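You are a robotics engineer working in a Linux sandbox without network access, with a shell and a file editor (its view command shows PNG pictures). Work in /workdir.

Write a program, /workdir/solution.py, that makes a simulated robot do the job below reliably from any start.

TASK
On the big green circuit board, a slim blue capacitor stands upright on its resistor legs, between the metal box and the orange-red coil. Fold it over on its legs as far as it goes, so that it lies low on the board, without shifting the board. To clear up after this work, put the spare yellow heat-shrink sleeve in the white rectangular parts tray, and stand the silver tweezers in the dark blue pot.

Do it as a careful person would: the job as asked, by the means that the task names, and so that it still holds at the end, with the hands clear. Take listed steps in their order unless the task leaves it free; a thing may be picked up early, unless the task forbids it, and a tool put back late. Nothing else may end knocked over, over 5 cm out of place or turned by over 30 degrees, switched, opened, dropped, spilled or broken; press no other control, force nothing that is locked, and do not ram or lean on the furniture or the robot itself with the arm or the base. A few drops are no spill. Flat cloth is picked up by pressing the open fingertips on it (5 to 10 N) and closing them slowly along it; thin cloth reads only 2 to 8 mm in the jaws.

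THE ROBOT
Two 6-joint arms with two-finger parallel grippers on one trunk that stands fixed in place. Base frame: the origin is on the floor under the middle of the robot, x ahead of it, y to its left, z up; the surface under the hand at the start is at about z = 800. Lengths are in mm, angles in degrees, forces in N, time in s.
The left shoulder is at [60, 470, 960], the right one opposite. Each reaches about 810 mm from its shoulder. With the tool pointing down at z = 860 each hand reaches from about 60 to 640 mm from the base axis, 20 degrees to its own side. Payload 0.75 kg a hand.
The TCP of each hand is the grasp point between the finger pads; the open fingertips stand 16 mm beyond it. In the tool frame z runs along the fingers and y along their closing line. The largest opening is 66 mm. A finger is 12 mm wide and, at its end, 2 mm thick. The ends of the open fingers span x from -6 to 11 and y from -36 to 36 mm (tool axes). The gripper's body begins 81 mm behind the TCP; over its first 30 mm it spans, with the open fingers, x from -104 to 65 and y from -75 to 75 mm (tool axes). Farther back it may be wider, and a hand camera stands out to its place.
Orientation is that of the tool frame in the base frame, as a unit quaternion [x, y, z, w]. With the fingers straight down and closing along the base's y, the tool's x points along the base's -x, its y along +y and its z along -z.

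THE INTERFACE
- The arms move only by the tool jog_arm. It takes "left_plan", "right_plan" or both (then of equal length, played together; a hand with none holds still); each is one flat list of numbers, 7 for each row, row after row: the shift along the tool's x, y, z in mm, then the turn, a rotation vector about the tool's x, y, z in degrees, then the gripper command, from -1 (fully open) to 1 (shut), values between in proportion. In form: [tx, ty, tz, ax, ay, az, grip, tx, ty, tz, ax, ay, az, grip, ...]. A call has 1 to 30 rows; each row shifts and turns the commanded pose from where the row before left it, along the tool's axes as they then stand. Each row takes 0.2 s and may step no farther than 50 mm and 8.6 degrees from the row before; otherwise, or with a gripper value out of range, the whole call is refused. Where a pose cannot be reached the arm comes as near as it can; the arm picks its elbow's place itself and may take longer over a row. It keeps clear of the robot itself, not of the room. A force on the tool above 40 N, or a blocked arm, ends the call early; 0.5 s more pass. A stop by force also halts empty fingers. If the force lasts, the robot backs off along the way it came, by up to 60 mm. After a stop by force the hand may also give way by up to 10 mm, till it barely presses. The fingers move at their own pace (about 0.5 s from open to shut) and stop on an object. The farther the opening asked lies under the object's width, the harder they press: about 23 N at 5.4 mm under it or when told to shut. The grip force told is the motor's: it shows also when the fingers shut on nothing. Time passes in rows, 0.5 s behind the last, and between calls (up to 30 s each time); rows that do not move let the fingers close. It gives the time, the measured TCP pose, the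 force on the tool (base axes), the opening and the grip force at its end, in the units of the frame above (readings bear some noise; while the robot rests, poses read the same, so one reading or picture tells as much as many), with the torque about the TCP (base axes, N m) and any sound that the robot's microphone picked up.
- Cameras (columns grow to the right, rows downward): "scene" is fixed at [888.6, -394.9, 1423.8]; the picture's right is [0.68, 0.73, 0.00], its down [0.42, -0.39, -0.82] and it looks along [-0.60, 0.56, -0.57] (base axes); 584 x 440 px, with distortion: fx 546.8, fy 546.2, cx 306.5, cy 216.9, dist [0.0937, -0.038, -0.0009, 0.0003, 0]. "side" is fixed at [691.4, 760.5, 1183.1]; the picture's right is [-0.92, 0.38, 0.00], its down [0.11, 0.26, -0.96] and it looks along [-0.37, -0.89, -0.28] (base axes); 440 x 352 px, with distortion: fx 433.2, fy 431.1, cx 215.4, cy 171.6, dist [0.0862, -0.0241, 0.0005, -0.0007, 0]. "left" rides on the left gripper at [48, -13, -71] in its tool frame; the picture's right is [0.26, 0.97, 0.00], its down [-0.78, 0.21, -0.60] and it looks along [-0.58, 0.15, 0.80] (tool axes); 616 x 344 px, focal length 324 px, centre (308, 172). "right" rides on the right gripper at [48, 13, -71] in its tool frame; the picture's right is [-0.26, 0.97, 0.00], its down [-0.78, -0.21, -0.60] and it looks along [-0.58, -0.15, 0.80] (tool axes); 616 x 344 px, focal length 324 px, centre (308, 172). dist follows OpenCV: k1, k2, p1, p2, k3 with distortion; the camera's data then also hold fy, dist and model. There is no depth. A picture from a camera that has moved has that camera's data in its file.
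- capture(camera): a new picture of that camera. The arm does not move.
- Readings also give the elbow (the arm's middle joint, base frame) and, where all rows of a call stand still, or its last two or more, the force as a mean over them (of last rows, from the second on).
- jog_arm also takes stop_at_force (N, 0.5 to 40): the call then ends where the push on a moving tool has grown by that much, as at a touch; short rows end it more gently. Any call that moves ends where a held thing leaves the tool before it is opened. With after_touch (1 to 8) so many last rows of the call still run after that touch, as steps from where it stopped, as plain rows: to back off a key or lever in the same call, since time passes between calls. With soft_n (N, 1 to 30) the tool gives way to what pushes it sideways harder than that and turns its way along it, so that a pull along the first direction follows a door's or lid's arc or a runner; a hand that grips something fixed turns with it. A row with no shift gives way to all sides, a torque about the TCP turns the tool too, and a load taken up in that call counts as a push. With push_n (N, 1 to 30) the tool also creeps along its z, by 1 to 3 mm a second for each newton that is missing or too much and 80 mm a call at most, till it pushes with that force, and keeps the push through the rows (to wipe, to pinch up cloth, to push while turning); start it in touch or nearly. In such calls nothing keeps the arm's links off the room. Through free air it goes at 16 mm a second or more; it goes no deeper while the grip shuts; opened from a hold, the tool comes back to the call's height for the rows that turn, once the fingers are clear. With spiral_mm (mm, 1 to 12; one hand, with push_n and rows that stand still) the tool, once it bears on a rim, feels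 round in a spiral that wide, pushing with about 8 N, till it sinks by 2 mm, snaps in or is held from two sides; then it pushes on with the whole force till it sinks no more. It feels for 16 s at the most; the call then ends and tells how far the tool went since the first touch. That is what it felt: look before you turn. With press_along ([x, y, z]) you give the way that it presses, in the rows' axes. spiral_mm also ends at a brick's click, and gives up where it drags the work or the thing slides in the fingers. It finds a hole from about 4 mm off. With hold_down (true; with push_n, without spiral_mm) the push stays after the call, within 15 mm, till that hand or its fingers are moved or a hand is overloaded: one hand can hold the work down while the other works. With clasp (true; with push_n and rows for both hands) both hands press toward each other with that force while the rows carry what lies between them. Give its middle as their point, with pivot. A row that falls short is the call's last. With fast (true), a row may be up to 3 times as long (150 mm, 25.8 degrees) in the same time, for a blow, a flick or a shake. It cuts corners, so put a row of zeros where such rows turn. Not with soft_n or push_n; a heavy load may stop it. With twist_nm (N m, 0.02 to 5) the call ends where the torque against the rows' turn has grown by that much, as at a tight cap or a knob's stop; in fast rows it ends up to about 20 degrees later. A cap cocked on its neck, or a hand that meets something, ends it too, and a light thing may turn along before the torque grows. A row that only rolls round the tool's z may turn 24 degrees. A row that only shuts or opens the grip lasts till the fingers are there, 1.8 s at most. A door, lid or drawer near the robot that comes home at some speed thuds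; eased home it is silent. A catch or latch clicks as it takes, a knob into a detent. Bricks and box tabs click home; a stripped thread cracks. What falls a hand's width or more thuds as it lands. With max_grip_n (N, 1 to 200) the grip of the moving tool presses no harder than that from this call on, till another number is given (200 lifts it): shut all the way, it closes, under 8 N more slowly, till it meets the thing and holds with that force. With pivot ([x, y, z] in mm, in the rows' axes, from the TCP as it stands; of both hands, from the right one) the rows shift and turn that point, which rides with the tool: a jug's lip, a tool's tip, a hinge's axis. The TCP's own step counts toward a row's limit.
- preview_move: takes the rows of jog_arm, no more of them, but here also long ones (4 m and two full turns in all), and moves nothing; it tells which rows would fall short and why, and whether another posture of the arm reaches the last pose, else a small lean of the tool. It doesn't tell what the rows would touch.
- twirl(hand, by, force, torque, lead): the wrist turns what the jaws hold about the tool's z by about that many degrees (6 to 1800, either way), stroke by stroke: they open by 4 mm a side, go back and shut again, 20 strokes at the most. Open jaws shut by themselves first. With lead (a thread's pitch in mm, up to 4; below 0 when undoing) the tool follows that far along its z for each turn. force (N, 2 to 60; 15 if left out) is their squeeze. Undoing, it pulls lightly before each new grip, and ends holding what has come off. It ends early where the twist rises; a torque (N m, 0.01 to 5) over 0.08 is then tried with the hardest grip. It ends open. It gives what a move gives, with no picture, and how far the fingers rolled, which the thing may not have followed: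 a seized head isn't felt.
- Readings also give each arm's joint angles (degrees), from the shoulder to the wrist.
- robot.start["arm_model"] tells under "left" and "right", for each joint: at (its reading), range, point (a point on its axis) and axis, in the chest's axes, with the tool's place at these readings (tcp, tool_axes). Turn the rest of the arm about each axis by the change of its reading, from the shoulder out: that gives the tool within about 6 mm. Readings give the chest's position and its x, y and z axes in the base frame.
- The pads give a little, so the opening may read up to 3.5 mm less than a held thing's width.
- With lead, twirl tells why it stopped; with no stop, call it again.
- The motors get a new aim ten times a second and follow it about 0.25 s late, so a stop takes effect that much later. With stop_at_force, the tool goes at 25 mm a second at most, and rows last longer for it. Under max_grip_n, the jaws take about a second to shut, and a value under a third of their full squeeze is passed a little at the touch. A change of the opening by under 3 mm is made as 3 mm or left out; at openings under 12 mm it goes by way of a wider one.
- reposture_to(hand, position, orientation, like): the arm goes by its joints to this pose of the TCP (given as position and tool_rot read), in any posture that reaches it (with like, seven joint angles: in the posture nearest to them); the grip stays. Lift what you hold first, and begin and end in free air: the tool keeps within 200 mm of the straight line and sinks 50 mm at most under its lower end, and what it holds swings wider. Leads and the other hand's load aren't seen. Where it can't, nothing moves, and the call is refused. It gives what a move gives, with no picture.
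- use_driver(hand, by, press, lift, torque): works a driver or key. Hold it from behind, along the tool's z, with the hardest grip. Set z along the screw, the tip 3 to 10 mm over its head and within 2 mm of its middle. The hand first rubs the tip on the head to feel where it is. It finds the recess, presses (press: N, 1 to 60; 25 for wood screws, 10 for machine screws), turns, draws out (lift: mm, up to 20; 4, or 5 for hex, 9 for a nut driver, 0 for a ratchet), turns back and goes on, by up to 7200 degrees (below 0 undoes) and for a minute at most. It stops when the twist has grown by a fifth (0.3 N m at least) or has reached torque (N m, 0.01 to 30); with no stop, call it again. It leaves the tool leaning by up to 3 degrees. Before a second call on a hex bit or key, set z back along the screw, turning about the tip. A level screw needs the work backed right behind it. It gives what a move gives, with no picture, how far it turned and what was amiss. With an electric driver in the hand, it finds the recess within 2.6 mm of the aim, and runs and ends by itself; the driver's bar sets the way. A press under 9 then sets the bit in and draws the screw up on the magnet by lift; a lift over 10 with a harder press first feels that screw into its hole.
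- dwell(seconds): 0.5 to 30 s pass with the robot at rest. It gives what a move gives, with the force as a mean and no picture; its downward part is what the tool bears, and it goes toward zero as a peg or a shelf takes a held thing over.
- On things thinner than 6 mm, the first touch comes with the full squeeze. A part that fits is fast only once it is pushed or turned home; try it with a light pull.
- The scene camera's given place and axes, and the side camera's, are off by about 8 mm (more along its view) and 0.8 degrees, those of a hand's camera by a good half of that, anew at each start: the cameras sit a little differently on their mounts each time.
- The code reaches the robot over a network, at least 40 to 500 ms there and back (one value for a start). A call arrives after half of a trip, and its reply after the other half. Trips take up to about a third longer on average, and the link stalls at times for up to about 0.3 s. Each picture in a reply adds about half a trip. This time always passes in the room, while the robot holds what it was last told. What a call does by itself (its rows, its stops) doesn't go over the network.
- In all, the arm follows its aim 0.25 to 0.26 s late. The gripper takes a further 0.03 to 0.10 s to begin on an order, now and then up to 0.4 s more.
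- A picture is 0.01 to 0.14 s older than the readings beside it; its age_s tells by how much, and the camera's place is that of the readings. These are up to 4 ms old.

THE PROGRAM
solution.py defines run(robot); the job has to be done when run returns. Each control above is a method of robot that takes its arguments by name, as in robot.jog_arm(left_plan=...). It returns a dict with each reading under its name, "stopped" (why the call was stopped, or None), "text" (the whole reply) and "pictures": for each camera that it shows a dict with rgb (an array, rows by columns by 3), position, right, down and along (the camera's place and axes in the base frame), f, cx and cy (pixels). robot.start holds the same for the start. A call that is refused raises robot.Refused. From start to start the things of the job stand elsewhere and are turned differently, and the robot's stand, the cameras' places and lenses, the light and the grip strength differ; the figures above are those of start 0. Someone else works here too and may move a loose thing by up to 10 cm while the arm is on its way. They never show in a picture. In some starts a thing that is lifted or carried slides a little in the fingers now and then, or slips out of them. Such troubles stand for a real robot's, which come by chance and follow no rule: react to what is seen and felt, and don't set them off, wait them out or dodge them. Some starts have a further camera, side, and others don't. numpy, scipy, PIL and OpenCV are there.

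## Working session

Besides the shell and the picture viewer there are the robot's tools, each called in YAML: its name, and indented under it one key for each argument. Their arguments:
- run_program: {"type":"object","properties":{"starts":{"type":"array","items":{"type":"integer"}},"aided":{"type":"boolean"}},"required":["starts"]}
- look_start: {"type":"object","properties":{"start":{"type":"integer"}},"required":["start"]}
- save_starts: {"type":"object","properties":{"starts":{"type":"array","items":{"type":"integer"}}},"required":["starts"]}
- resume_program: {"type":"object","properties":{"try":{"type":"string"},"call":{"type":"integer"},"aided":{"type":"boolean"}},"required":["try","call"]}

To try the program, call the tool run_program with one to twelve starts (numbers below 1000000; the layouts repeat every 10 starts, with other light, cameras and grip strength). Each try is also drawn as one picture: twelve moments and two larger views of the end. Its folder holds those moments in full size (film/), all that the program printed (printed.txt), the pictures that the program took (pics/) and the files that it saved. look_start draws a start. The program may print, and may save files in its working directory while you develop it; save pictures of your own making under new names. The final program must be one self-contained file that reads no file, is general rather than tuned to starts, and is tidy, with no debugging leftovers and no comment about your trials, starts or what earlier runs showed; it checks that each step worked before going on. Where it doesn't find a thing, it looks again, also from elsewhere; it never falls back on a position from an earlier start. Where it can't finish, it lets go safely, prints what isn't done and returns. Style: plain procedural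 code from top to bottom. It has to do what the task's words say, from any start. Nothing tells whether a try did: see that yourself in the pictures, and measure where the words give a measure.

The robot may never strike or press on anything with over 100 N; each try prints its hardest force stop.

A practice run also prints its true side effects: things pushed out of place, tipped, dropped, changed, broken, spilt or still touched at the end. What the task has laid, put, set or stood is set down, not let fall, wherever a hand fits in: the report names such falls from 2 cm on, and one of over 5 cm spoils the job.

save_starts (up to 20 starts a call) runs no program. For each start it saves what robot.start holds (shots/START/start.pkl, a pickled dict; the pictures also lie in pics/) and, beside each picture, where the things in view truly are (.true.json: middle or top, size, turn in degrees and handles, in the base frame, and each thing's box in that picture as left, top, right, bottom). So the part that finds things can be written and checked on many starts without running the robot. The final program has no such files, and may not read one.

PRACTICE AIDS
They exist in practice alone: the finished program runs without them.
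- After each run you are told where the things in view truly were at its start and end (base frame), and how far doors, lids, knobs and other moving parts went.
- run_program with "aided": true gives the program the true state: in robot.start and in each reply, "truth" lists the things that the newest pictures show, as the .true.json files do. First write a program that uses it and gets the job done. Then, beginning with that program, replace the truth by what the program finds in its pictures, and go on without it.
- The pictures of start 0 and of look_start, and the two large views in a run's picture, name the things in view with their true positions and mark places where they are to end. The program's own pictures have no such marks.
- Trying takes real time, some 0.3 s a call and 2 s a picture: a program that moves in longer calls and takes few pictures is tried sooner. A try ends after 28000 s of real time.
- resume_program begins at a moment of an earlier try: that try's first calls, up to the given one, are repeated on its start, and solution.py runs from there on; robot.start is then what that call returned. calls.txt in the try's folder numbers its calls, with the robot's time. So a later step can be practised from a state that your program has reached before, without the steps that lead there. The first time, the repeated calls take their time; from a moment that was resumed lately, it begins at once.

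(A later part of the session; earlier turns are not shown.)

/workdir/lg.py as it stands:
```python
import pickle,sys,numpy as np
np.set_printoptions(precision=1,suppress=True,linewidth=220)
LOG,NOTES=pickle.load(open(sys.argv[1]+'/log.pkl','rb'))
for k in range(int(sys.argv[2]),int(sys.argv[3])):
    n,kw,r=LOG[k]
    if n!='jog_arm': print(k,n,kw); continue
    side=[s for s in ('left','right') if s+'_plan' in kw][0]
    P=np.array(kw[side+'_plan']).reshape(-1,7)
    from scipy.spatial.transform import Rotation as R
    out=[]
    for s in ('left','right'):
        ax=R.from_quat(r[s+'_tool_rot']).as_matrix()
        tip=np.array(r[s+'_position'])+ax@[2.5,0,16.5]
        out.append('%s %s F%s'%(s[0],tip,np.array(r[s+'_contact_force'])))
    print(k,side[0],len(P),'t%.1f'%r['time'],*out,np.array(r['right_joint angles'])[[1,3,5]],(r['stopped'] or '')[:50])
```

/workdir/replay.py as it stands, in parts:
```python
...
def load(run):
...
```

run_program:
  starts: [3052,52,57,62,67,16,32,72]
  aided: true

```text
start 3052: the program ran to its end; ended at 162 s after 63 calls; force stops 0; side effects: none; picture: runs/056_start3052/film.png
truly, at the start (base frame, mm): wide heat-shrink sleeve middle [410.0, 220.0, 803.0], turned -90.0 degrees; white parts tray top [380.0, 100.0, 803.0], turned -90.0 degrees; curved tweezers middle [403.0, -45.0, 801.0], turned 18.0 degrees; tool pot middle [406.0, -245.0, 840.0], turned -177.0 degrees; tweezers leaf middle [404.0, -45.0, 805.0], turned to 5.0 degrees (shut 5.0, open 0.0); cement resistor middle [362.0, 100.0, 806.0], turned -96.0 degrees; cement resistor middle [386.0, 100.0, 806.0], turned -82.0 degrees; white parts tray middle [380.0, 100.0, 807.0], turned -90.0 degrees; two-amp ceramic fuse middle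 [410.0, 86.0, 806.0], turned -70.0 degrees; one-amp ceramic fuse middle [416.0, 116.0, 806.0], turned -90.0 degrees; wide heat-shrink sleeve middle [534.0, -122.0, 805.0], turned -80.0 degrees; thin heat-shrink sleeve middle [538.0, -52.0, 803.0], turned -70.0 degrees; solid-core audio wire middle [580.0, -172.0, 803.0], turned -90.0 degrees; processor chip middle [599.0, -42.0, 811.0], turned -90.0 degrees; board power switch middle [612.0, -94.0, 816.0], slid to 0.0 (shut 0.0, open 6.0); test cartridge middle [546.0, -290.0, 809.0], turned -90.0 degrees
truly, at the end (base frame, mm): upright blue capacitor middle [679.0, 111.0, 814.0], turned to 64.3 degrees (shut 0.0, open 68.0); wide heat-shrink sleeve middle [410.0, 220.0, 803.0], turned -90.0 degrees; white parts tray top [380.0, 100.0, 803.0], turned -90.0 degrees; curved tweezers middle [403.0, -45.0, 801.0], turned 18.0 degrees; tool pot middle [406.0, -245.0, 840.0], turned -177.0 degrees; video chip middle [608.0, 122.0, 811.0], turned -90.0 degrees; phase trimmer wheel middle [635.0, 49.0, 810.0], turned to -0.0 degrees (shut -130.0, open 130.0); console circuit board middle [642.0, 28.0, 819.0], turned -90.0 degrees; hue trimmer wheel middle [657.0, 49.0, 810.0], turned to -0.0 degrees (shut -130.0, open 130.0); ram two memory chip middle [648.0, 15.0, 811.0], turned -90.0 degrees; ram one memory chip middle [668.0, 14.0, 811.0], turned -90.0 degrees; processor chip middle [598.0, -42.0, 811.0], turned -90.0 degrees; channel switch middle [726.0, 109.0, 810.0], slid to 0.0 (shut 0.0, open 5.0); blue bench mat middle [675.0, -30.0, 801.0], turned -90.0 degrees; wide heat-shrink sleeve middle [533.0, -122.0, 805.0], turned -80.0 degrees; white parts tray middle [380.0, 100.0, 807.0], turned -90.0 degrees
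truly, parts that move: tweezers leaf turns from 5 (shut) to 0 (open) degrees: 5 at the start, 5 to 5 on the way, 5 at the end; board power switch slides from 0 (shut) to 6 (open) mm: 0 at the start, 0 to 0 on the way, 0 at the end; vice screw knob turns from 0 (shut) to 2340 (open) degrees: 0 at the start, 0 to 0 on the way, 0 at the end; upright blue capacitor turns from 0 (shut) to 68 (open) degrees: -0 at the start, -0 to 64.3 on the way, 64.3 at the end; phase trimmer wheel turns from -130 (shut) to 130 (open) degrees: -0 at the start, -0 to -0 on the way, -0 at the end; hue trimmer wheel turns from -130 (shut) to 130 (open) degrees: -0 at the start, -0 to -0 on the way, -0 at the end; channel switch slides from 0 (shut) to 5 (open) mm: 0 at the start, 0 to 0 on the way, 0 at the end; reset button slides from 0 (shut) to 2 (open) mm: -0 at the start, -0 to -0 on the way, -0 at the end
49 behind True [-2.4  2.3 -4. ] foot [661.7 107.2 807. ] (0.0, [663.0, 107.0])
50 hold True [556.7 -42.3 807.5] [-2.8 -1.3 -0.5] [14.1 11.  17.1]
51 end [-7.9 -3.7 -5.6]
64 angle 65.5 (64.3, [662.0, 107.0])
Done: fold the capacitor over
64 [([642.0, 28.0, 819.0], -90.0)]

start 52: the program ran to its end; ended at 163 s after 62 calls; force stops 0; side effects: none; picture: runs/056_start52/film.png
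truly, at the start (base frame, mm): upright blue capacitor middle [663.0, 111.0, 824.0], turned to -0.0 degrees (shut 0.0, open 68.0); wide heat-shrink sleeve middle [410.0, 220.0, 803.0], turned -90.0 degrees; white parts tray top [380.0, 100.0, 803.0], turned -90.0 degrees; curved tweezers middle [403.0, -45.0, 801.0], turned 18.0 degrees; tool pot middle [406.0, -245.0, 840.0], turned -177.0 degrees; cement resistor middle [362.0, 100.0, 806.0], turned -96.0 degrees; one-amp ceramic fuse middle [416.0, 116.0, 806.0], turned -90.0 degrees; cement resistor middle [386.0, 100.0, 806.0], turned -82.0 degrees; white parts tray middle [380.0, 100.0, 807.0], turned -90.0 degrees; tweezers leaf middle [404.0, -45.0, 805.0], turned to 5.0 degrees (shut 5.0, open 0.0); two-amp ceramic fuse middle [410.0, 86.0, 806.0], turned -70.0 degrees; fine heat-shrink sleeve middle [510.0, -52.0, 803.0], turned -15.0 degrees; thin heat-shrink sleeve middle [516.0, -82.0, 803.0], turned -125.0 degrees; flux brush middle [559.0, 345.0, 807.0], turned -28.0 degrees; wide heat-shrink sleeve middle [534.0, -122.0, 805.0], turned -80.0 degrees; video chip middle [609.0, 122.0, 811.0], turned -90.0 degrees
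truly, at the end (base frame, mm): upright blue capacitor middle [680.0, 111.0, 813.0], turned to 68.0 degrees (shut 0.0, open 68.0); wide heat-shrink sleeve middle [410.0, 220.0, 803.0], turned -90.0 degrees; white parts tray top [380.0, 100.0, 803.0], turned -90.0 degrees; curved tweezers middle [403.0, -45.0, 801.0], turned 18.0 degrees; tool pot middle [406.0, -245.0, 840.0], turned -177.0 degrees; video chip middle [609.0, 122.0, 811.0], turned -90.0 degrees; phase trimmer wheel middle [636.0, 49.0, 810.0], turned to -0.0 degrees (shut -130.0, open 130.0); console circuit board middle [642.0, 29.0, 819.0], turned -90.0 degrees; hue trimmer wheel middle [658.0, 49.0, 810.0], turned to -0.0 degrees (shut -130.0, open 130.0); bus buffer chip middle [629.0, 19.0, 811.0], turned -90.0 degrees; ram two memory chip middle [649.0, 15.0, 811.0], turned -90.0 degrees; ram one memory chip middle [668.0, 15.0, 811.0], turned -90.0 degrees; processor chip middle [599.0, -42.0, 811.0], turned -90.0 degrees; channel switch middle [726.0, 110.0, 810.0], slid to 0.0 (shut 0.0, open 5.0); blue bench mat middle [675.0, -30.0, 801.0], turned -90.0 degrees; thin heat-shrink sleeve middle [538.0, -52.0, 803.0], turned -70.0 degrees
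truly, parts that move: upright blue capacitor turns from 0 (shut) to 68 (open) degrees: -0 at the start, -0 to 68 on the way, 68 at the end; tweezers leaf turns from 5 (shut) to 0 (open) degrees: 5 at the start, 5 to 5 on the way, 5 at the end; phase trimmer wheel turns from -130 (shut) to 130 (open) degrees: -0 at the start, -0 to -0 on the way, -0 at the end; hue trimmer wheel turns from -130 (shut) to 130 (open) degrees: -0 at the start, -0 to -0 on the way, -0 at the end; board power switch slides from 0 (shut) to 6 (open) mm: 0 at the start, 0 to 0.1 on the way, 0.1 at the end; channel switch slides from 0 (shut) to 5 (open) mm: 0 at the start, 0 to 0 on the way, 0 at the end; reset button slides from 0 (shut) to 2 (open) mm: -0 at the start, -0 to -0 on the way, -0 at the end
48 behind True [ 0.9 -1.2  1.5] foot [662.2 107.2 806.5] (0.0, [663.0, 107.0])
49 hold True [559.3 -40.5 806.2] [-1.7 -1.1 -0.4] [ 0.1 -0.9 14.8]
50 end [-7.4 -4.8 -6.3]
63 angle 69.0 (68.0, [663.0, 107.0])
Done: fold the capacitor over
63 [([642.0, 29.0, 819.0], -90.0)]

start 57: the program ran to its end; ended at 161 s after 61 calls; force stops 1, the hardest at 40 N; side effects: none; picture: runs/056_start57/film.png
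truly, at the start (base frame, mm): upright blue capacitor middle [663.0, 111.0, 824.0], turned to -0.0 degrees (shut 0.0, open 68.0); wide heat-shrink sleeve middle [410.0, 220.0, 803.0], turned -90.0 degrees; white parts tray top [380.0, 100.0, 803.0], turned -90.0 degrees; curved tweezers middle [299.0, 35.0, 801.0], turned 91.0 degrees; tool pot middle [348.0, -247.0, 840.0], turned 53.0 degrees; cement resistor middle [362.0, 100.0, 806.0], turned -96.0 degrees; cement resistor middle [386.0, 100.0, 806.0], turned -82.0 degrees; white parts tray middle [380.0, 100.0, 807.0], turned -90.0 degrees; tweezers leaf middle [299.0, 35.0, 805.0], turned to 5.0 degrees (shut 5.0, open 0.0); one-amp ceramic fuse middle [416.0, 116.0, 806.0], turned -90.0 degrees; two-amp ceramic fuse middle [410.0, 86.0, 806.0], turned -70.0 degrees; fine heat-shrink sleeve middle [510.0, -52.0, 803.0], turned -15.0 degrees; wide heat-shrink sleeve middle [534.0, -122.0, 805.0], turned -80.0 degrees; thin heat-shrink sleeve middle [538.0, -52.0, 803.0], turned -70.0 degrees; video chip middle [609.0, 122.0, 811.0], turned -90.0 degrees; flux brush middle [559.0, 345.0, 807.0], turned -28.0 degrees
truly, at the end (base frame, mm): upright blue capacitor middle [664.0, 113.0, 813.0], turned to 68.0 degrees (shut 0.0, open 68.0); wide heat-shrink sleeve middle [410.0, 220.0, 803.0], turned -90.0 degrees; white parts tray top [380.0, 100.0, 803.0], turned -90.0 degrees; curved tweezers middle [299.0, 35.0, 801.0], turned 91.0 degrees; tool pot middle [348.0, -247.0, 840.0], turned 53.0 degrees; video chip middle [593.0, 123.0, 811.0], turned -89.0 degrees; phase trimmer wheel middle [621.0, 51.0, 810.0], turned to 0.0 degrees (shut -130.0, open 130.0); hue trimmer wheel middle [643.0, 51.0,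 810.0], turned to 0.0 degrees (shut -130.0, open 130.0); console circuit board middle [628.0, 30.0, 819.0], turned -89.0 degrees; bus buffer chip middle [614.0, 21.0, 811.0], turned -89.0 degrees; ram two memory chip middle [634.0, 17.0, 811.0], turned -89.0 degrees; ram one memory chip middle [654.0, 17.0, 811.0], turned -89.0 degrees; processor chip middle [585.0, -41.0, 811.0], turned -89.0 degrees; channel switch middle [710.0, 112.0, 810.0], slid to 0.0 (shut 0.0, open 5.0); blue bench mat middle [674.0, -30.0, 801.0], turned -90.0 degrees; thin heat-shrink sleeve middle [536.0, -52.0, 803.0], turned -69.0 degrees
truly, parts that move: upright blue capacitor turns from 0 (shut) to 68 (open) degrees: -0 at the start, -0 to 68 on the way, 68 at the end; tweezers leaf turns from 5 (shut) to 0 (open) degrees: 5 at the start, 5 to 5 on the way, 5 at the end; phase trimmer wheel turns from -130 (shut) to 130 (open) degrees: -0 at the start, -0 to -0 on the way, 0 at the end; hue trimmer wheel turns from -130 (shut) to 130 (open) degrees: -0 at the start, -0 to -0 on the way, 0 at the end; channel switch slides from 0 (shut) to 5 (open) mm: 0 at the start, 0 to 0 on the way, 0 at the end; board power switch slides from 0 (shut) to 6 (open) mm: 0 at the start, 0 to 0 on the way, -0 at the end; reset button slides from 0 (shut) to 2 (open) mm: -0 at the start, -0 to -0 on the way, -0 at the end; fume fan switch slides from 0 (shut) to 12 (open) mm: 0 at the start, 0 to 0 on the way, 0 at the end
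48 behind True [1.4 0.2 0.1] foot [654.5  91.3 806.5] (0.0, [663.0, 107.0])
49 hold True [572.2 -39.2 806.4] [-1.4 -1.2  0.1] [23.4 19.  16.1]
50 end [-8.5 -4.2 -5.8]
52 STOP left stopped in row 3 (left hand): the force on the tool passed its limit a
62 angle 68.0 (68.0, [647.0, 109.0])
Done: fold the capacitor over
62 [([628.0, 30.0, 819.0], -89.0)]

start 62: the program ran to its end; ended at 153 s after 62 calls; force stops 0; side effects: none; picture: runs/056_start62/film.png
truly, at the start (base frame, mm): upright blue capacitor middle [663.0, 111.0, 824.0], turned to -0.0 degrees (shut 0.0, open 68.0); wide heat-shrink sleeve middle [410.0, 220.0, 803.0], turned -90.0 degrees; white parts tray top [380.0, 100.0, 803.0], turned -90.0 degrees; curved tweezers middle [403.0, -45.0, 801.0], turned 18.0 degrees; tool pot middle [406.0, -245.0, 840.0], turned -177.0 degrees; cement resistor middle [362.0, 100.0, 806.0], turned -96.0 degrees; cement resistor middle [386.0, 100.0, 806.0], turned -82.0 degrees; white parts tray middle [380.0, 100.0, 807.0], turned -90.0 degrees; one-amp ceramic fuse middle [416.0, 116.0, 806.0], turned -90.0 degrees; two-amp ceramic fuse middle [410.0, 86.0, 806.0], turned -70.0 degrees; tweezers leaf middle [404.0, -45.0, 805.0], turned to 5.0 degrees (shut 5.0, open 0.0); wide heat-shrink sleeve middle [534.0, -122.0, 805.0], turned -80.0 degrees; thin heat-shrink sleeve middle [538.0, -52.0, 803.0], turned -70.0 degrees; video chip middle [609.0, 122.0, 811.0], turned -90.0 degrees; processor chip middle [600.0, -42.0, 811.0], turned -90.0 degrees; solid-core audio wire middle [581.0, -172.0, 803.0], turned -90.0 degrees
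truly, at the end (base frame, mm): upright blue capacitor middle [679.0, 110.0, 813.0], turned to 68.0 degrees (shut 0.0, open 68.0); wide heat-shrink sleeve middle [410.0, 220.0, 803.0], turned -90.0 degrees; white parts tray top [380.0, 100.0, 803.0], turned -90.0 degrees; curved tweezers middle [403.0, -45.0, 801.0], turned 18.0 degrees; tool pot middle [406.0, -245.0, 840.0], turned -177.0 degrees; video chip middle [608.0, 121.0, 811.0], turned -90.0 degrees; phase trimmer wheel middle [635.0, 48.0, 810.0], turned to -0.0 degrees (shut -130.0, open 130.0); console circuit board middle [642.0, 27.0, 819.0], turned -90.0 degrees; hue trimmer wheel middle [657.0, 48.0, 810.0], turned to -0.0 degrees (shut -130.0, open 130.0); bus buffer chip middle [628.0, 18.0, 811.0], turned -90.0 degrees; ram two memory chip middle [648.0, 14.0, 811.0], turned -90.0 degrees; ram one memory chip middle [668.0, 13.0, 811.0], turned -90.0 degrees; processor chip middle [598.0, -43.0, 811.0], turned -90.0 degrees; channel switch middle [725.0, 109.0, 810.0], slid to 0.0 (shut 0.0, open 5.0); blue bench mat middle [675.0, -31.0, 801.0], turned -90.0 degrees; thin heat-shrink sleeve middle [538.0, -52.0, 803.0], turned -70.0 degrees
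truly, parts that move: upright blue capacitor turns from 0 (shut) to 68 (open) degrees: -0 at the start, -0 to 68 on the way, 68 at the end; tweezers leaf turns from 5 (shut) to 0 (open) degrees: 5 at the start, 5 to 5 on the way, 5 at the end; phase trimmer wheel turns from -130 (shut) to 130 (open) degrees: -0 at the start, -0 to -0 on the way, -0 at the end; hue trimmer wheel turns from -130 (shut) to 130 (open) degrees: -0 at the start, -0 to -0 on the way, -0 at the end; channel switch slides from 0 (shut) to 5 (open) mm: 0 at the start, 0 to 0 on the way, 0 at the end; board power switch slides from 0 (shut) to 6 (open) mm: 0 at the start, 0 to 0.1 on the way, 0 at the end; reset button slides from 0 (shut) to 2 (open) mm: -0 at the start, -0 to -0 on the way, -0 at the end
48 behind True [-0.6  0.1 -1.1] foot [664.  104.9 807. ] (-0.0, [663.0, 107.0])
49 hold True [559.6 -39.3 809.5] [-2.3 -1.7 -0.3] [11.   9.2 17.4]
50 end [-6.6 -3.7 -4.9]
63 angle 68.0 (68.0, [662.0, 106.0])
Done: fold the capacitor over
63 [([642.0, 27.0, 819.0], -90.0)]

start 67: the program ran to its end; ended at 160 s after 62 calls; force stops 0; side effects: none; picture: runs/056_start67/film.png
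truly, at the start (base frame, mm): upright blue capacitor middle [663.0, 111.0, 824.0], turned to -0.0 degrees (shut 0.0, open 68.0); wide heat-shrink sleeve middle [410.0, 220.0, 803.0], turned -90.0 degrees; white parts tray top [380.0, 100.0, 803.0], turned -90.0 degrees; curved tweezers middle [299.0, 35.0, 801.0], turned 91.0 degrees; tool pot middle [348.0, -247.0, 840.0], turned 53.0 degrees; tweezers leaf middle [299.0, 35.0, 805.0], turned to 5.0 degrees (shut 5.0, open 0.0); cement resistor middle [362.0, 100.0, 806.0], turned -96.0 degrees; cement resistor middle [386.0, 100.0, 806.0], turned -82.0 degrees; white parts tray middle [380.0, 100.0, 807.0], turned -90.0 degrees; one-amp ceramic fuse middle [416.0, 116.0, 806.0], turned -90.0 degrees; two-amp ceramic fuse middle [410.0, 86.0, 806.0], turned -70.0 degrees; wide heat-shrink sleeve middle [534.0, -122.0, 805.0], turned -80.0 degrees; thin heat-shrink sleeve middle [538.0, -52.0, 803.0], turned -70.0 degrees; solid-core audio wire middle [580.0, -172.0, 803.0], turned -90.0 degrees; processor chip middle [599.0, -42.0, 811.0], turned -90.0 degrees; board power switch middle [612.0, -94.0, 816.0], slid to 0.0 (shut 0.0, open 6.0)
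truly, at the end (base frame, mm): upright blue capacitor middle [679.0, 110.0, 813.0], turned to 68.0 degrees (shut 0.0, open 68.0); wide heat-shrink sleeve middle [410.0, 220.0, 803.0], turned -90.0 degrees; white parts tray top [380.0, 100.0, 803.0], turned -90.0 degrees; curved tweezers middle [299.0, 35.0, 801.0], turned 91.0 degrees; tool pot middle [348.0, -247.0, 840.0], turned 53.0 degrees; video chip middle [608.0, 121.0, 811.0], turned -90.0 degrees; phase trimmer wheel middle [635.0, 49.0, 810.0], turned to -0.0 degrees (shut -130.0, open 130.0); console circuit board middle [641.0, 28.0, 819.0], turned -90.0 degrees; hue trimmer wheel middle [657.0, 48.0, 810.0], turned to -0.0 degrees (shut -130.0, open 130.0); bus buffer chip middle [628.0, 18.0, 811.0], turned -90.0 degrees; ram two memory chip middle [648.0, 14.0, 811.0], turned -90.0 degrees; ram one memory chip middle [667.0, 14.0, 811.0], turned -90.0 degrees; processor chip middle [598.0, -43.0, 811.0], turned -90.0 degrees; channel switch middle [725.0, 109.0, 810.0], slid to 0.0 (shut 0.0, open 5.0); blue bench mat middle [675.0, -30.0, 801.0], turned -90.0 degrees; reset button middle [647.0, -95.0, 814.0], slid to -0.0 (shut 0.0, open 2.0)
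truly, parts that move: upright blue capacitor turns from 0 (shut) to 68 (open) degrees: -0 at the start, -0 to 68 on the way, 68 at the end; tweezers leaf turns from 5 (shut) to 0 (open) degrees: 5 at the start, 5 to 5 on the way, 5 at the end; board power switch slides from 0 (shut) to 6 (open) mm: 0 at the start, 0 to 0.1 on the way, 0.1 at the end; phase trimmer wheel turns from -130 (shut) to 130 (open) degrees: -0 at the start, -0 to -0 on the way, -0 at the end; hue trimmer wheel turns from -130 (shut) to 130 (open) degrees: -0 at the start, -0 to -0 on the way, -0 at the end; channel switch slides from 0 (shut) to 5 (open) mm: 0 at the start, 0 to 0 on the way, 0 at the end; reset button slides from 0 (shut) to 2 (open) mm: -0 at the start, -0 to -0 on the way, -0 at the end
48 behind True [ 0.1  1.3 -1.1] foot [654.   90.7 806.5] (0.0, [663.0, 107.0])
49 hold True [576.1 -43.5 804.7] [-1.9 -1.6  0. ] [10.5 10.  15.7]
50 end [-8.2 -3.8 -6.7]
63 angle 69.0 (68.0, [662.0, 106.0])
Done: fold the capacitor over
63 [([641.0, 28.0, 819.0], -90.0)]

start 16: the program ran to its end; ended at 159 s after 60 calls; force stops 0; side effects: none; picture: runs/056_start16/film.png
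truly, at the start (base frame, mm): upright blue capacitor middle [663.0, 161.0, 824.0], turned to -0.0 degrees (shut 0.0, open 68.0); wide heat-shrink sleeve middle [410.0, 270.0, 803.0], turned -90.0 degrees; white parts tray top [380.0, 150.0, 803.0], turned -90.0 degrees; curved tweezers middle [347.0, -11.0, 801.0], turned -104.0 degrees; tool pot middle [388.0, -204.0, 840.0], turned 53.0 degrees; tweezers leaf middle [347.0, -11.0, 805.0], turned to 5.0 degrees (shut 5.0, open 0.0); cement resistor middle [362.0, 150.0, 806.0], turned -96.0 degrees; cement resistor middle [386.0, 150.0, 806.0], turned -82.0 degrees; white parts tray middle [380.0, 150.0, 807.0], turned -90.0 degrees; two-amp ceramic fuse middle [410.0, 136.0, 806.0], turned -70.0 degrees; one-amp ceramic fuse middle [416.0, 166.0, 806.0], turned -90.0 degrees; wide heat-shrink sleeve middle [534.0, -72.0, 805.0], turned -80.0 degrees; thin heat-shrink sleeve middle [538.0, -2.0, 803.0], turned -70.0 degrees; solid-core audio wire middle [580.0, -122.0, 803.0], turned -90.0 degrees; processor chip middle [600.0, 8.0, 811.0], turned -90.0 degrees; board power switch middle [612.0, -44.0, 816.0], slid to 0.0 (shut 0.0, open 6.0)
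truly, at the end (base frame, mm): upright blue capacitor middle [680.0, 160.0, 813.0], turned to 68.0 degrees (shut 0.0, open 68.0); wide heat-shrink sleeve middle [410.0, 270.0, 803.0], turned -90.0 degrees; white parts tray top [380.0, 150.0, 803.0], turned -90.0 degrees; curved tweezers middle [347.0, -11.0, 801.0], turned -104.0 degrees; tool pot middle [388.0, -204.0, 840.0], turned 53.0 degrees; video chip middle [609.0, 171.0, 811.0], turned -90.0 degrees; phase trimmer wheel middle [636.0, 99.0, 810.0], turned to -0.0 degrees (shut -130.0, open 130.0); bus buffer chip middle [629.0, 69.0, 811.0], turned -90.0 degrees; hue trimmer wheel middle [658.0, 98.0, 810.0], turned to -0.0 degrees (shut -130.0, open 130.0); console circuit board middle [642.0, 78.0, 819.0], turned -90.0 degrees; ram two memory chip middle [649.0, 65.0, 811.0], turned -90.0 degrees; ram one memory chip middle [668.0, 64.0, 811.0], turned -90.0 degrees; processor chip middle [599.0, 7.0, 811.0], turned -90.0 degrees; channel switch middle [726.0, 159.0, 810.0], slid to 0.0 (shut 0.0, open 5.0); blue bench mat middle [675.0, 20.0, 801.0], turned -90.0 degrees; thin heat-shrink sleeve middle [538.0, -3.0, 803.0], turned -70.0 degrees
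truly, parts that move: upright blue capacitor turns from 0 (shut) to 68 (open) degrees: -0 at the start, -0 to 68 on the way, 68 at the end; tweezers leaf turns from 5 (shut) to 0 (open) degrees: 5 at the start, 5 to 5 on the way, 5 at the end; board power switch slides from 0 (shut) to 6 (open) mm: 0 at the start, 0 to 0.1 on the way, 0.1 at the end; phase trimmer wheel turns from -130 (shut) to 130 (open) degrees: -0 at the start, -0 to -0 on the way, -0 at the end; hue trimmer wheel turns from -130 (shut) to 130 (open) degrees: -0 at the start, -0 to -0 on the way, -0 at the end; channel switch slides from 0 (shut) to 5 (open) mm: 0 at the start, 0 to 0 on the way, 0 at the end; reset button slides from 0 (shut) to 2 (open) mm: -0 at the start, -0 to -0 on the way, -0 at the end
47 behind True [ 0.   0.3 -2.6] foot [663.5 161.4 805. ] (-0.0, [663.0, 157.0])
48 hold True [587.7 -11.2 808.8] [-1.7 -1.3 -0.1] [-1.6  1.5 15.4]
49 end [-7.4 -3.5 -4.7]
61 angle 67.0 (68.0, [663.0, 156.0])
Done: fold the capacitor over
61 [([642.0, 78.0, 819.0], -90.0)]

start 32: the program ran to its end; ended at 149 s after 62 calls; force stops 0; side effects: none; picture: runs/056_start32/film.png
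truly, at the start (base frame, mm): upright blue capacitor middle [663.0, 111.0, 824.0], turned to -0.0 degrees (shut 0.0, open 68.0); wide heat-shrink sleeve middle [410.0, 220.0, 803.0], turned -90.0 degrees; white parts tray top [380.0, 100.0, 803.0], turned -90.0 degrees; curved tweezers middle [403.0, -45.0, 801.0], turned 18.0 degrees; tool pot middle [406.0, -245.0, 840.0], turned -177.0 degrees; tweezers leaf middle [404.0, -45.0, 805.0], turned to 5.0 degrees (shut 5.0, open 0.0); cement resistor middle [362.0, 100.0, 806.0], turned -96.0 degrees; cement resistor middle [386.0, 100.0, 806.0], turned -82.0 degrees; white parts tray middle [380.0, 100.0, 807.0], turned -90.0 degrees; one-amp ceramic fuse middle [416.0, 116.0, 806.0], turned -90.0 degrees; two-amp ceramic fuse middle [410.0, 86.0, 806.0], turned -70.0 degrees; wide heat-shrink sleeve middle [534.0, -122.0, 805.0], turned -80.0 degrees; thin heat-shrink sleeve middle [538.0, -52.0, 803.0], turned -70.0 degrees; solid-core audio wire middle [580.0, -172.0, 803.0], turned -90.0 degrees; processor chip middle [599.0, -42.0, 811.0], turned -90.0 degrees; test cartridge middle [546.0, -290.0, 809.0], turned -90.0 degrees
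truly, at the end (base frame, mm): upright blue capacitor middle [680.0, 110.0, 813.0], turned to 68.0 degrees (shut 0.0, open 68.0); wide heat-shrink sleeve middle [410.0, 220.0, 803.0], turned -90.0 degrees; white parts tray top [380.0, 100.0, 803.0], turned -90.0 degrees; curved tweezers middle [403.0, -45.0, 801.0], turned 18.0 degrees; tool pot middle [406.0, -245.0, 840.0], turned -177.0 degrees; video chip middle [609.0, 122.0, 811.0], turned -90.0 degrees; phase trimmer wheel middle [636.0, 49.0, 810.0], turned to -0.0 degrees (shut -130.0, open 130.0); console circuit board middle [642.0, 28.0, 819.0], turned -90.0 degrees; hue trimmer wheel middle [658.0, 48.0, 810.0], turned to -0.0 degrees (shut -130.0, open 130.0); bus buffer chip middle [629.0, 19.0, 811.0], turned -90.0 degrees; ram two memory chip middle [649.0, 15.0, 811.0], turned -90.0 degrees; ram one memory chip middle [668.0, 14.0, 811.0], turned -90.0 degrees; processor chip middle [599.0, -43.0, 811.0], turned -90.0 degrees; channel switch middle [726.0, 109.0, 810.0], slid to 0.1 (shut 0.0, open 5.0); blue bench mat middle [675.0, -30.0, 801.0], turned -90.0 degrees; thin heat-shrink sleeve middle [538.0, -52.0, 803.0], turned -70.0 degrees
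truly, parts that move: upright blue capacitor turns from 0 (shut) to 68 (open) degrees: -0 at the start, -0 to 68 on the way, 68 at the end; tweezers leaf turns from 5 (shut) to 0 (open) degrees: 5 at the start, 5 to 5 on the way, 5 at the end; phase trimmer wheel turns from -130 (shut) to 130 (open) degrees: -0 at the start, -0 to -0 on the way, -0 at the end; hue trimmer wheel turns from -130 (shut) to 130 (open) degrees: -0 at the start, -0 to -0 on the way, -0 at the end; channel switch slides from 0 (shut) to 5 (open) mm: 0 at the start, 0 to 0.1 on the way, 0.1 at the end; board power switch slides from 0 (shut) to 6 (open) mm: 0 at the start, 0 to 0.2 on the way, 0.1 at the end; reset button slides from 0 (shut) to 2 (open) mm: -0 at the start, -0 to -0 on the way, -0 at the end
48 behind True [ 0.6  2.6 -4.4] foot [662.2 105.8 805.5] (0.0, [663.0, 107.0])
49 hold True [559.4 -41.7 807.6] [-1.7 -1.3 -0.6] [ 3.2  4.9 15.8]
50 end [-7.3 -3.7 -6.6]
63 angle 69.0 (68.0, [663.0, 107.0])
Done: fold the capacitor over
63 [([642.0, 28.0, 819.0], -90.0)]

start 72: the program ran to its end; ended at 145 s after 62 calls; force stops 0; side effects: none; picture: runs/056_start72/film.png
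truly, at the start (base frame, mm): upright blue capacitor middle [663.0, 111.0, 824.0], turned to -0.0 degrees (shut 0.0, open 68.0); wide heat-shrink sleeve middle [410.0, 220.0, 803.0], turned -90.0 degrees; white parts tray top [380.0, 100.0, 803.0], turned -90.0 degrees; curved tweezers middle [403.0, -45.0, 801.0], turned 18.0 degrees; tool pot middle [406.0, -245.0, 840.0], turned -177.0 degrees; cement resistor middle [362.0, 100.0, 806.0], turned -96.0 degrees; cement resistor middle [386.0, 100.0, 806.0], turned -82.0 degrees; white parts tray middle [380.0, 100.0, 807.0], turned -90.0 degrees; one-amp ceramic fuse middle [416.0, 116.0, 806.0], turned -90.0 degrees; two-amp ceramic fuse middle [410.0, 86.0, 806.0], turned -70.0 degrees; tweezers leaf middle [404.0, -45.0, 805.0], turned to 5.0 degrees (shut 5.0, open 0.0); wide heat-shrink sleeve middle [534.0, -122.0, 805.0], turned -80.0 degrees; thin heat-shrink sleeve middle [538.0, -52.0, 803.0], turned -70.0 degrees; video chip middle [609.0, 122.0, 811.0], turned -90.0 degrees; solid-core audio wire middle [580.0, -172.0, 803.0], turned -90.0 degrees; processor chip middle [599.0, -42.0, 811.0], turned -90.0 degrees
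truly, at the end (base frame, mm): upright blue capacitor middle [680.0, 110.0, 813.0], turned to 68.0 degrees (shut 0.0, open 68.0); wide heat-shrink sleeve middle [410.0, 220.0, 803.0], turned -90.0 degrees; white parts tray top [380.0, 100.0, 803.0], turned -90.0 degrees; curved tweezers middle [403.0, -45.0, 801.0], turned 18.0 degrees; tool pot middle [406.0, -245.0, 840.0], turned -177.0 degrees; video chip middle [609.0, 121.0, 811.0], turned -90.0 degrees; phase trimmer wheel middle [636.0, 49.0, 810.0], turned to -0.0 degrees (shut -130.0, open 130.0); console circuit board middle [642.0, 28.0, 819.0], turned -90.0 degrees; bus buffer chip middle [629.0, 19.0, 811.0], turned -90.0 degrees; hue trimmer wheel middle [658.0, 48.0, 810.0], turned to -0.0 degrees (shut -130.0, open 130.0); ram two memory chip middle [649.0, 15.0, 811.0], turned -90.0 degrees; ram one memory chip middle [668.0, 14.0, 811.0], turned -90.0 degrees; processor chip middle [599.0, -43.0, 811.0], turned -90.0 degrees; channel switch middle [726.0, 109.0, 810.0], slid to 0.1 (shut 0.0, open 5.0); blue bench mat middle [675.0, -30.0, 801.0], turned -90.0 degrees; one-amp ceramic fuse middle [416.0, 116.0, 806.0], turned -90.0 degrees
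truly, parts that move: upright blue capacitor turns from 0 (shut) to 68 (open) degrees: -0 at the start, -0 to 68 on the way, 68 at the end; tweezers leaf turns from 5 (shut) to 0 (open) degrees: 5 at the start, 5 to 5 on the way, 5 at the end; phase trimmer wheel turns from -130 (shut) to 130 (open) degrees: -0 at the start, -0 to -0 on the way, -0 at the end; hue trimmer wheel turns from -130 (shut) to 130 (open) degrees: -0 at the start, -0 to -0 on the way, -0 at the end; channel switch slides from 0 (shut) to 5 (open) mm: 0 at the start, 0 to 0.1 on the way, 0.1 at the end; board power switch slides from 0 (shut) to 6 (open) mm: 0 at the start, 0 to 0.2 on the way, 0.2 at the end; reset button slides from 0 (shut) to 2 (open) mm: -0 at the start, -0 to -0 on the way, -0 at the end
48 behind True [ 0.8 -0.   1.2] foot [665.7 105.2 805.5] (0.0, [663.0, 107.0])
49 hold True [560.3 -40.7 808.6] [-1.7 -1.3 -0.4] [ 1.7  2.6 14.3]
50 end [-7.1 -3.6 -2.8]
63 angle 67.0 (68.0, [663.0, 106.0])
Done: fold the capacitor over
63 [([642.0, 28.0, 819.0], -90.0)]
```

```bash
cd /workdir && python lg.py runs/056_start57 44 62; python - <<'E'
import pickle,numpy as np
LOG,N=pickle.load(open('/workdir/runs/056_start57/log.pkl','rb'))
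for k in range(44,62):
    n,kw,r=LOG[k]
    print(k,n,[ (t['centre'],t.get('yaw')) for t in r.get('truth',[]) if 'console circuit' in t['name']], np.array(r['left_joint angles'])[[0,1,3,4,5,6]], r['stopped'])
E
echo; python lg.py runs/055_start8057 47 60
```

```text
44 l 30 t117.6 l [635.9 106.7 856.3] F[-15.8  10.1   2. ] r [573.  -43.5 808. ] F[ 0.2 -1.4  6.5] [54.8 51.6 45.5] 
45 l 2 t118.9 l [636.4 106.9 856.3] F[-13.5   8.8   2.1] r [573.  -43.5 808. ] F[ 1.7 -1.3  7. ] [54.8 51.6 45.5] 
46 l 6 t121.0 l [646.6 108.5 853.2] F[10.5 -7.5  6. ] r [573.  -43.4 808. ] F[ 1.8 -1.2  7.5] [54.8 51.6 45.5] 
47 l 6 t123.0 l [652.6 108.5 849.2] F[12.2 -7.6  4.1] r [573.  -43.4 808. ] F[ 2.1 -0.2  7.7] [54.8 51.6 45.5] 
48 r 8 t125.5 l [652.1 108.3 848.2] F[ 8.7 -6.5  3.5] r [571.6 -44.7 808.1] F[23.4 19.  16.1] [54.5 52.  45.6] 
49 l 18 t130.1 l [689.1  99.4 817.9] F[ 18.7 -13.1  13.9] r [570.8 -45.1 807.7] F[10.4  7.1 16.2] [54.5 52.1 45.7] 
50 capture {'camera': 'left'}
51 l 30 t132.1 l [690.3  99.9 821.5] F[ 7.2 -4.  -0.3] r [570.  -45.4 807.9] F[-13.9 -12.2  -1.8] [54.4 52.  46.2] stopped in row 3 (left hand): the force on the too
52 l 3 t134.0 l [698.2 103.1 841.2] F[-5.9  8.2  4.5] r [570.1 -45.2 808.3] F[-11.   -9.9  -0.9] [54.4 51.9 46.3] 
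53 r 8 t136.5 l [698.1 103.1 841.1] F[-5.6  6.7  4.9] r [568.2 -47.8 881.3] F[ 3.1  2.6 -8.4] [48.4 49.4 54. ] 
54 r 3 t138.3 l [698.1 103.1 841.1] F[-4.6  4.9  6.1] r [568.3 -47.5 883.6] F[10.9  8.3 -5.2] [48.3 49.4 54.1] 
55 r 25 t144.2 l [698.  103.  841.2] F[-3.3  6.4  6.9] r [ 314.  -478.4 1038.7] F[13.8  0.8  4.2] [-20.4 111.8  87.2] 
56 l 28 t150.7 l [594.  148.1 860.3] F[ 6.4 -4.   3.5] r [ 312.6 -478.7 1038.1] F[10.3 -0.8  0.7] [-20.5 112.   87.3] 
57 capture {'camera': 'left'}
58 l 17 t155.6 l [588.6  96.7 865.5] F[ 3.3 -2.7  5.7] r [ 312.1 -478.8 1038.1] F[ 8.4 -0.1  0.8] [-20.6 112.1  87.3] 
59 capture {'camera': 'left'}
60 l 14 t159.9 l [594.3  66.7 877.6] F[ 23.1 -18.5  -2.1] r [ 311.7 -478.9 1038.2] F[ 6.3 -0.5 -1. ] [-20.7 112.1  87.3] 
61 capture {'camera': 'left'}
44 jog_arm [([643.0, 29.0, 819.0], -90.0)] [ 34.9  59.8  32.   -8.7  63.1 -75.1] None
45 jog_arm [([643.0, 29.0, 819.0], -90.0)] [ 34.9  59.9  32.   -8.7  63.  -75.1] None
46 jog_arm [([643.0, 29.0, 819.0], -90.0)] [ 34.3  60.4  32.2  -9.2  60.2 -74.9] None
47 jog_arm [([643.0, 29.0, 819.0], -90.0)] [ 34.3  60.3  33.8 -10.6  57.1 -74.6] None
48 jog_arm [([643.0, 29.0, 819.0], -90.0)] [ 34.4  60.3  33.9 -10.6  57.1 -74.6] None
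49 jog_arm [([642.0, 29.0, 819.0], -90.0)] [ 34.5  64.5  36.8 -21.2  39.3 -49.7] None

47 l 5 t111.0 l [650.4 106.8 849.5] F[ 6.4 -5.7  3.9] r [575.5 -46.8 807.9] F[-4.1 -3.5  7.5] [55.1 50.8 46.3] 
48 r 8 t113.3 l [650.4 107.2 848.4] F[ 4.6 -3.6  4.2] r [573.4 -48.8 807.6] F[18.1 16.  17.1] [55.1 50.6 47.6] 
49 l 18 t117.7 l [689.2  99.8 817.7] F[-14.4  10.5  12.2] r [572.9 -49.1 807.4] F[12.5 12.4 18. ] [55.  50.7 47.6] 
50 capture {'camera': 'left'}
51 l 30 t121.8 l [702.1  90.1 933.9] F[-26.9  19.8  -3.1] r [572.5 -49.3 807.8] F[-14.1 -10.7  -1.8] [55.  50.6 47.9] stopped in row 16 (left hand): the force on the to
52 l 3 t123.5 l [703.2  90.2 934.6] F[ 8.  -4.6  3.3] r [572.6 -49.3 808.1] F[-10.8  -8.7  -1.1] [55.  50.6 48. ] 
53 r 8 t125.7 l [702.9  90.1 934. ] F[ 5.7 -3.9  3.7] r [568.6 -53.6 878.8] F[ 1.3  1.5 -9.4] [48.5 49.4 55. ] 
54 r 3 t127.4 l [702.8  90.  933.6] F[ 4.8 -3.3  2.1] r [569.  -52.9 883.9] F[ 2.3  2.1 -6.9] [48.1 49.3 55.1] 
55 r 24 t132.9 l [702.4  89.8 932.4] F[ 2.5 -1.1  1.7] r [ 315.1 -479.1 1039.2] F[13.2  0.2  3.8] [-20.1 111.4  87.4] 
56 l 26 t134.1 l [704.4  89.7 954. ] F[-17.3  13.2  -2.6] r [ 314.6 -479.6 1039.4] F[-2.2  1.4 -2.5] [-20.2 111.4  87.4] stopped in row 3 (left hand): the force on the too
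57 l 26 t140.0 l [588.5 154.  863.6] F[ 19.1 -12.9  -1.7] r [ 314.6 -479.5 1039.4] F[-0.4 -0.3  1.1] [-20.2 111.4  87.5] 
58 capture {'camera': 'left'}
59 l 17 t144.4 l [578.7  99.5 862.8] F[ 0.3 -0.3  4.4] r [ 314.6 -479.4 1039.3] F[0.6 0.3 0.5] [-20.2 111.5  87.4] Traceback (most recent call last):
  File "<stdin>", line 5, in <module>
KeyError: 'left_joint angles'
```

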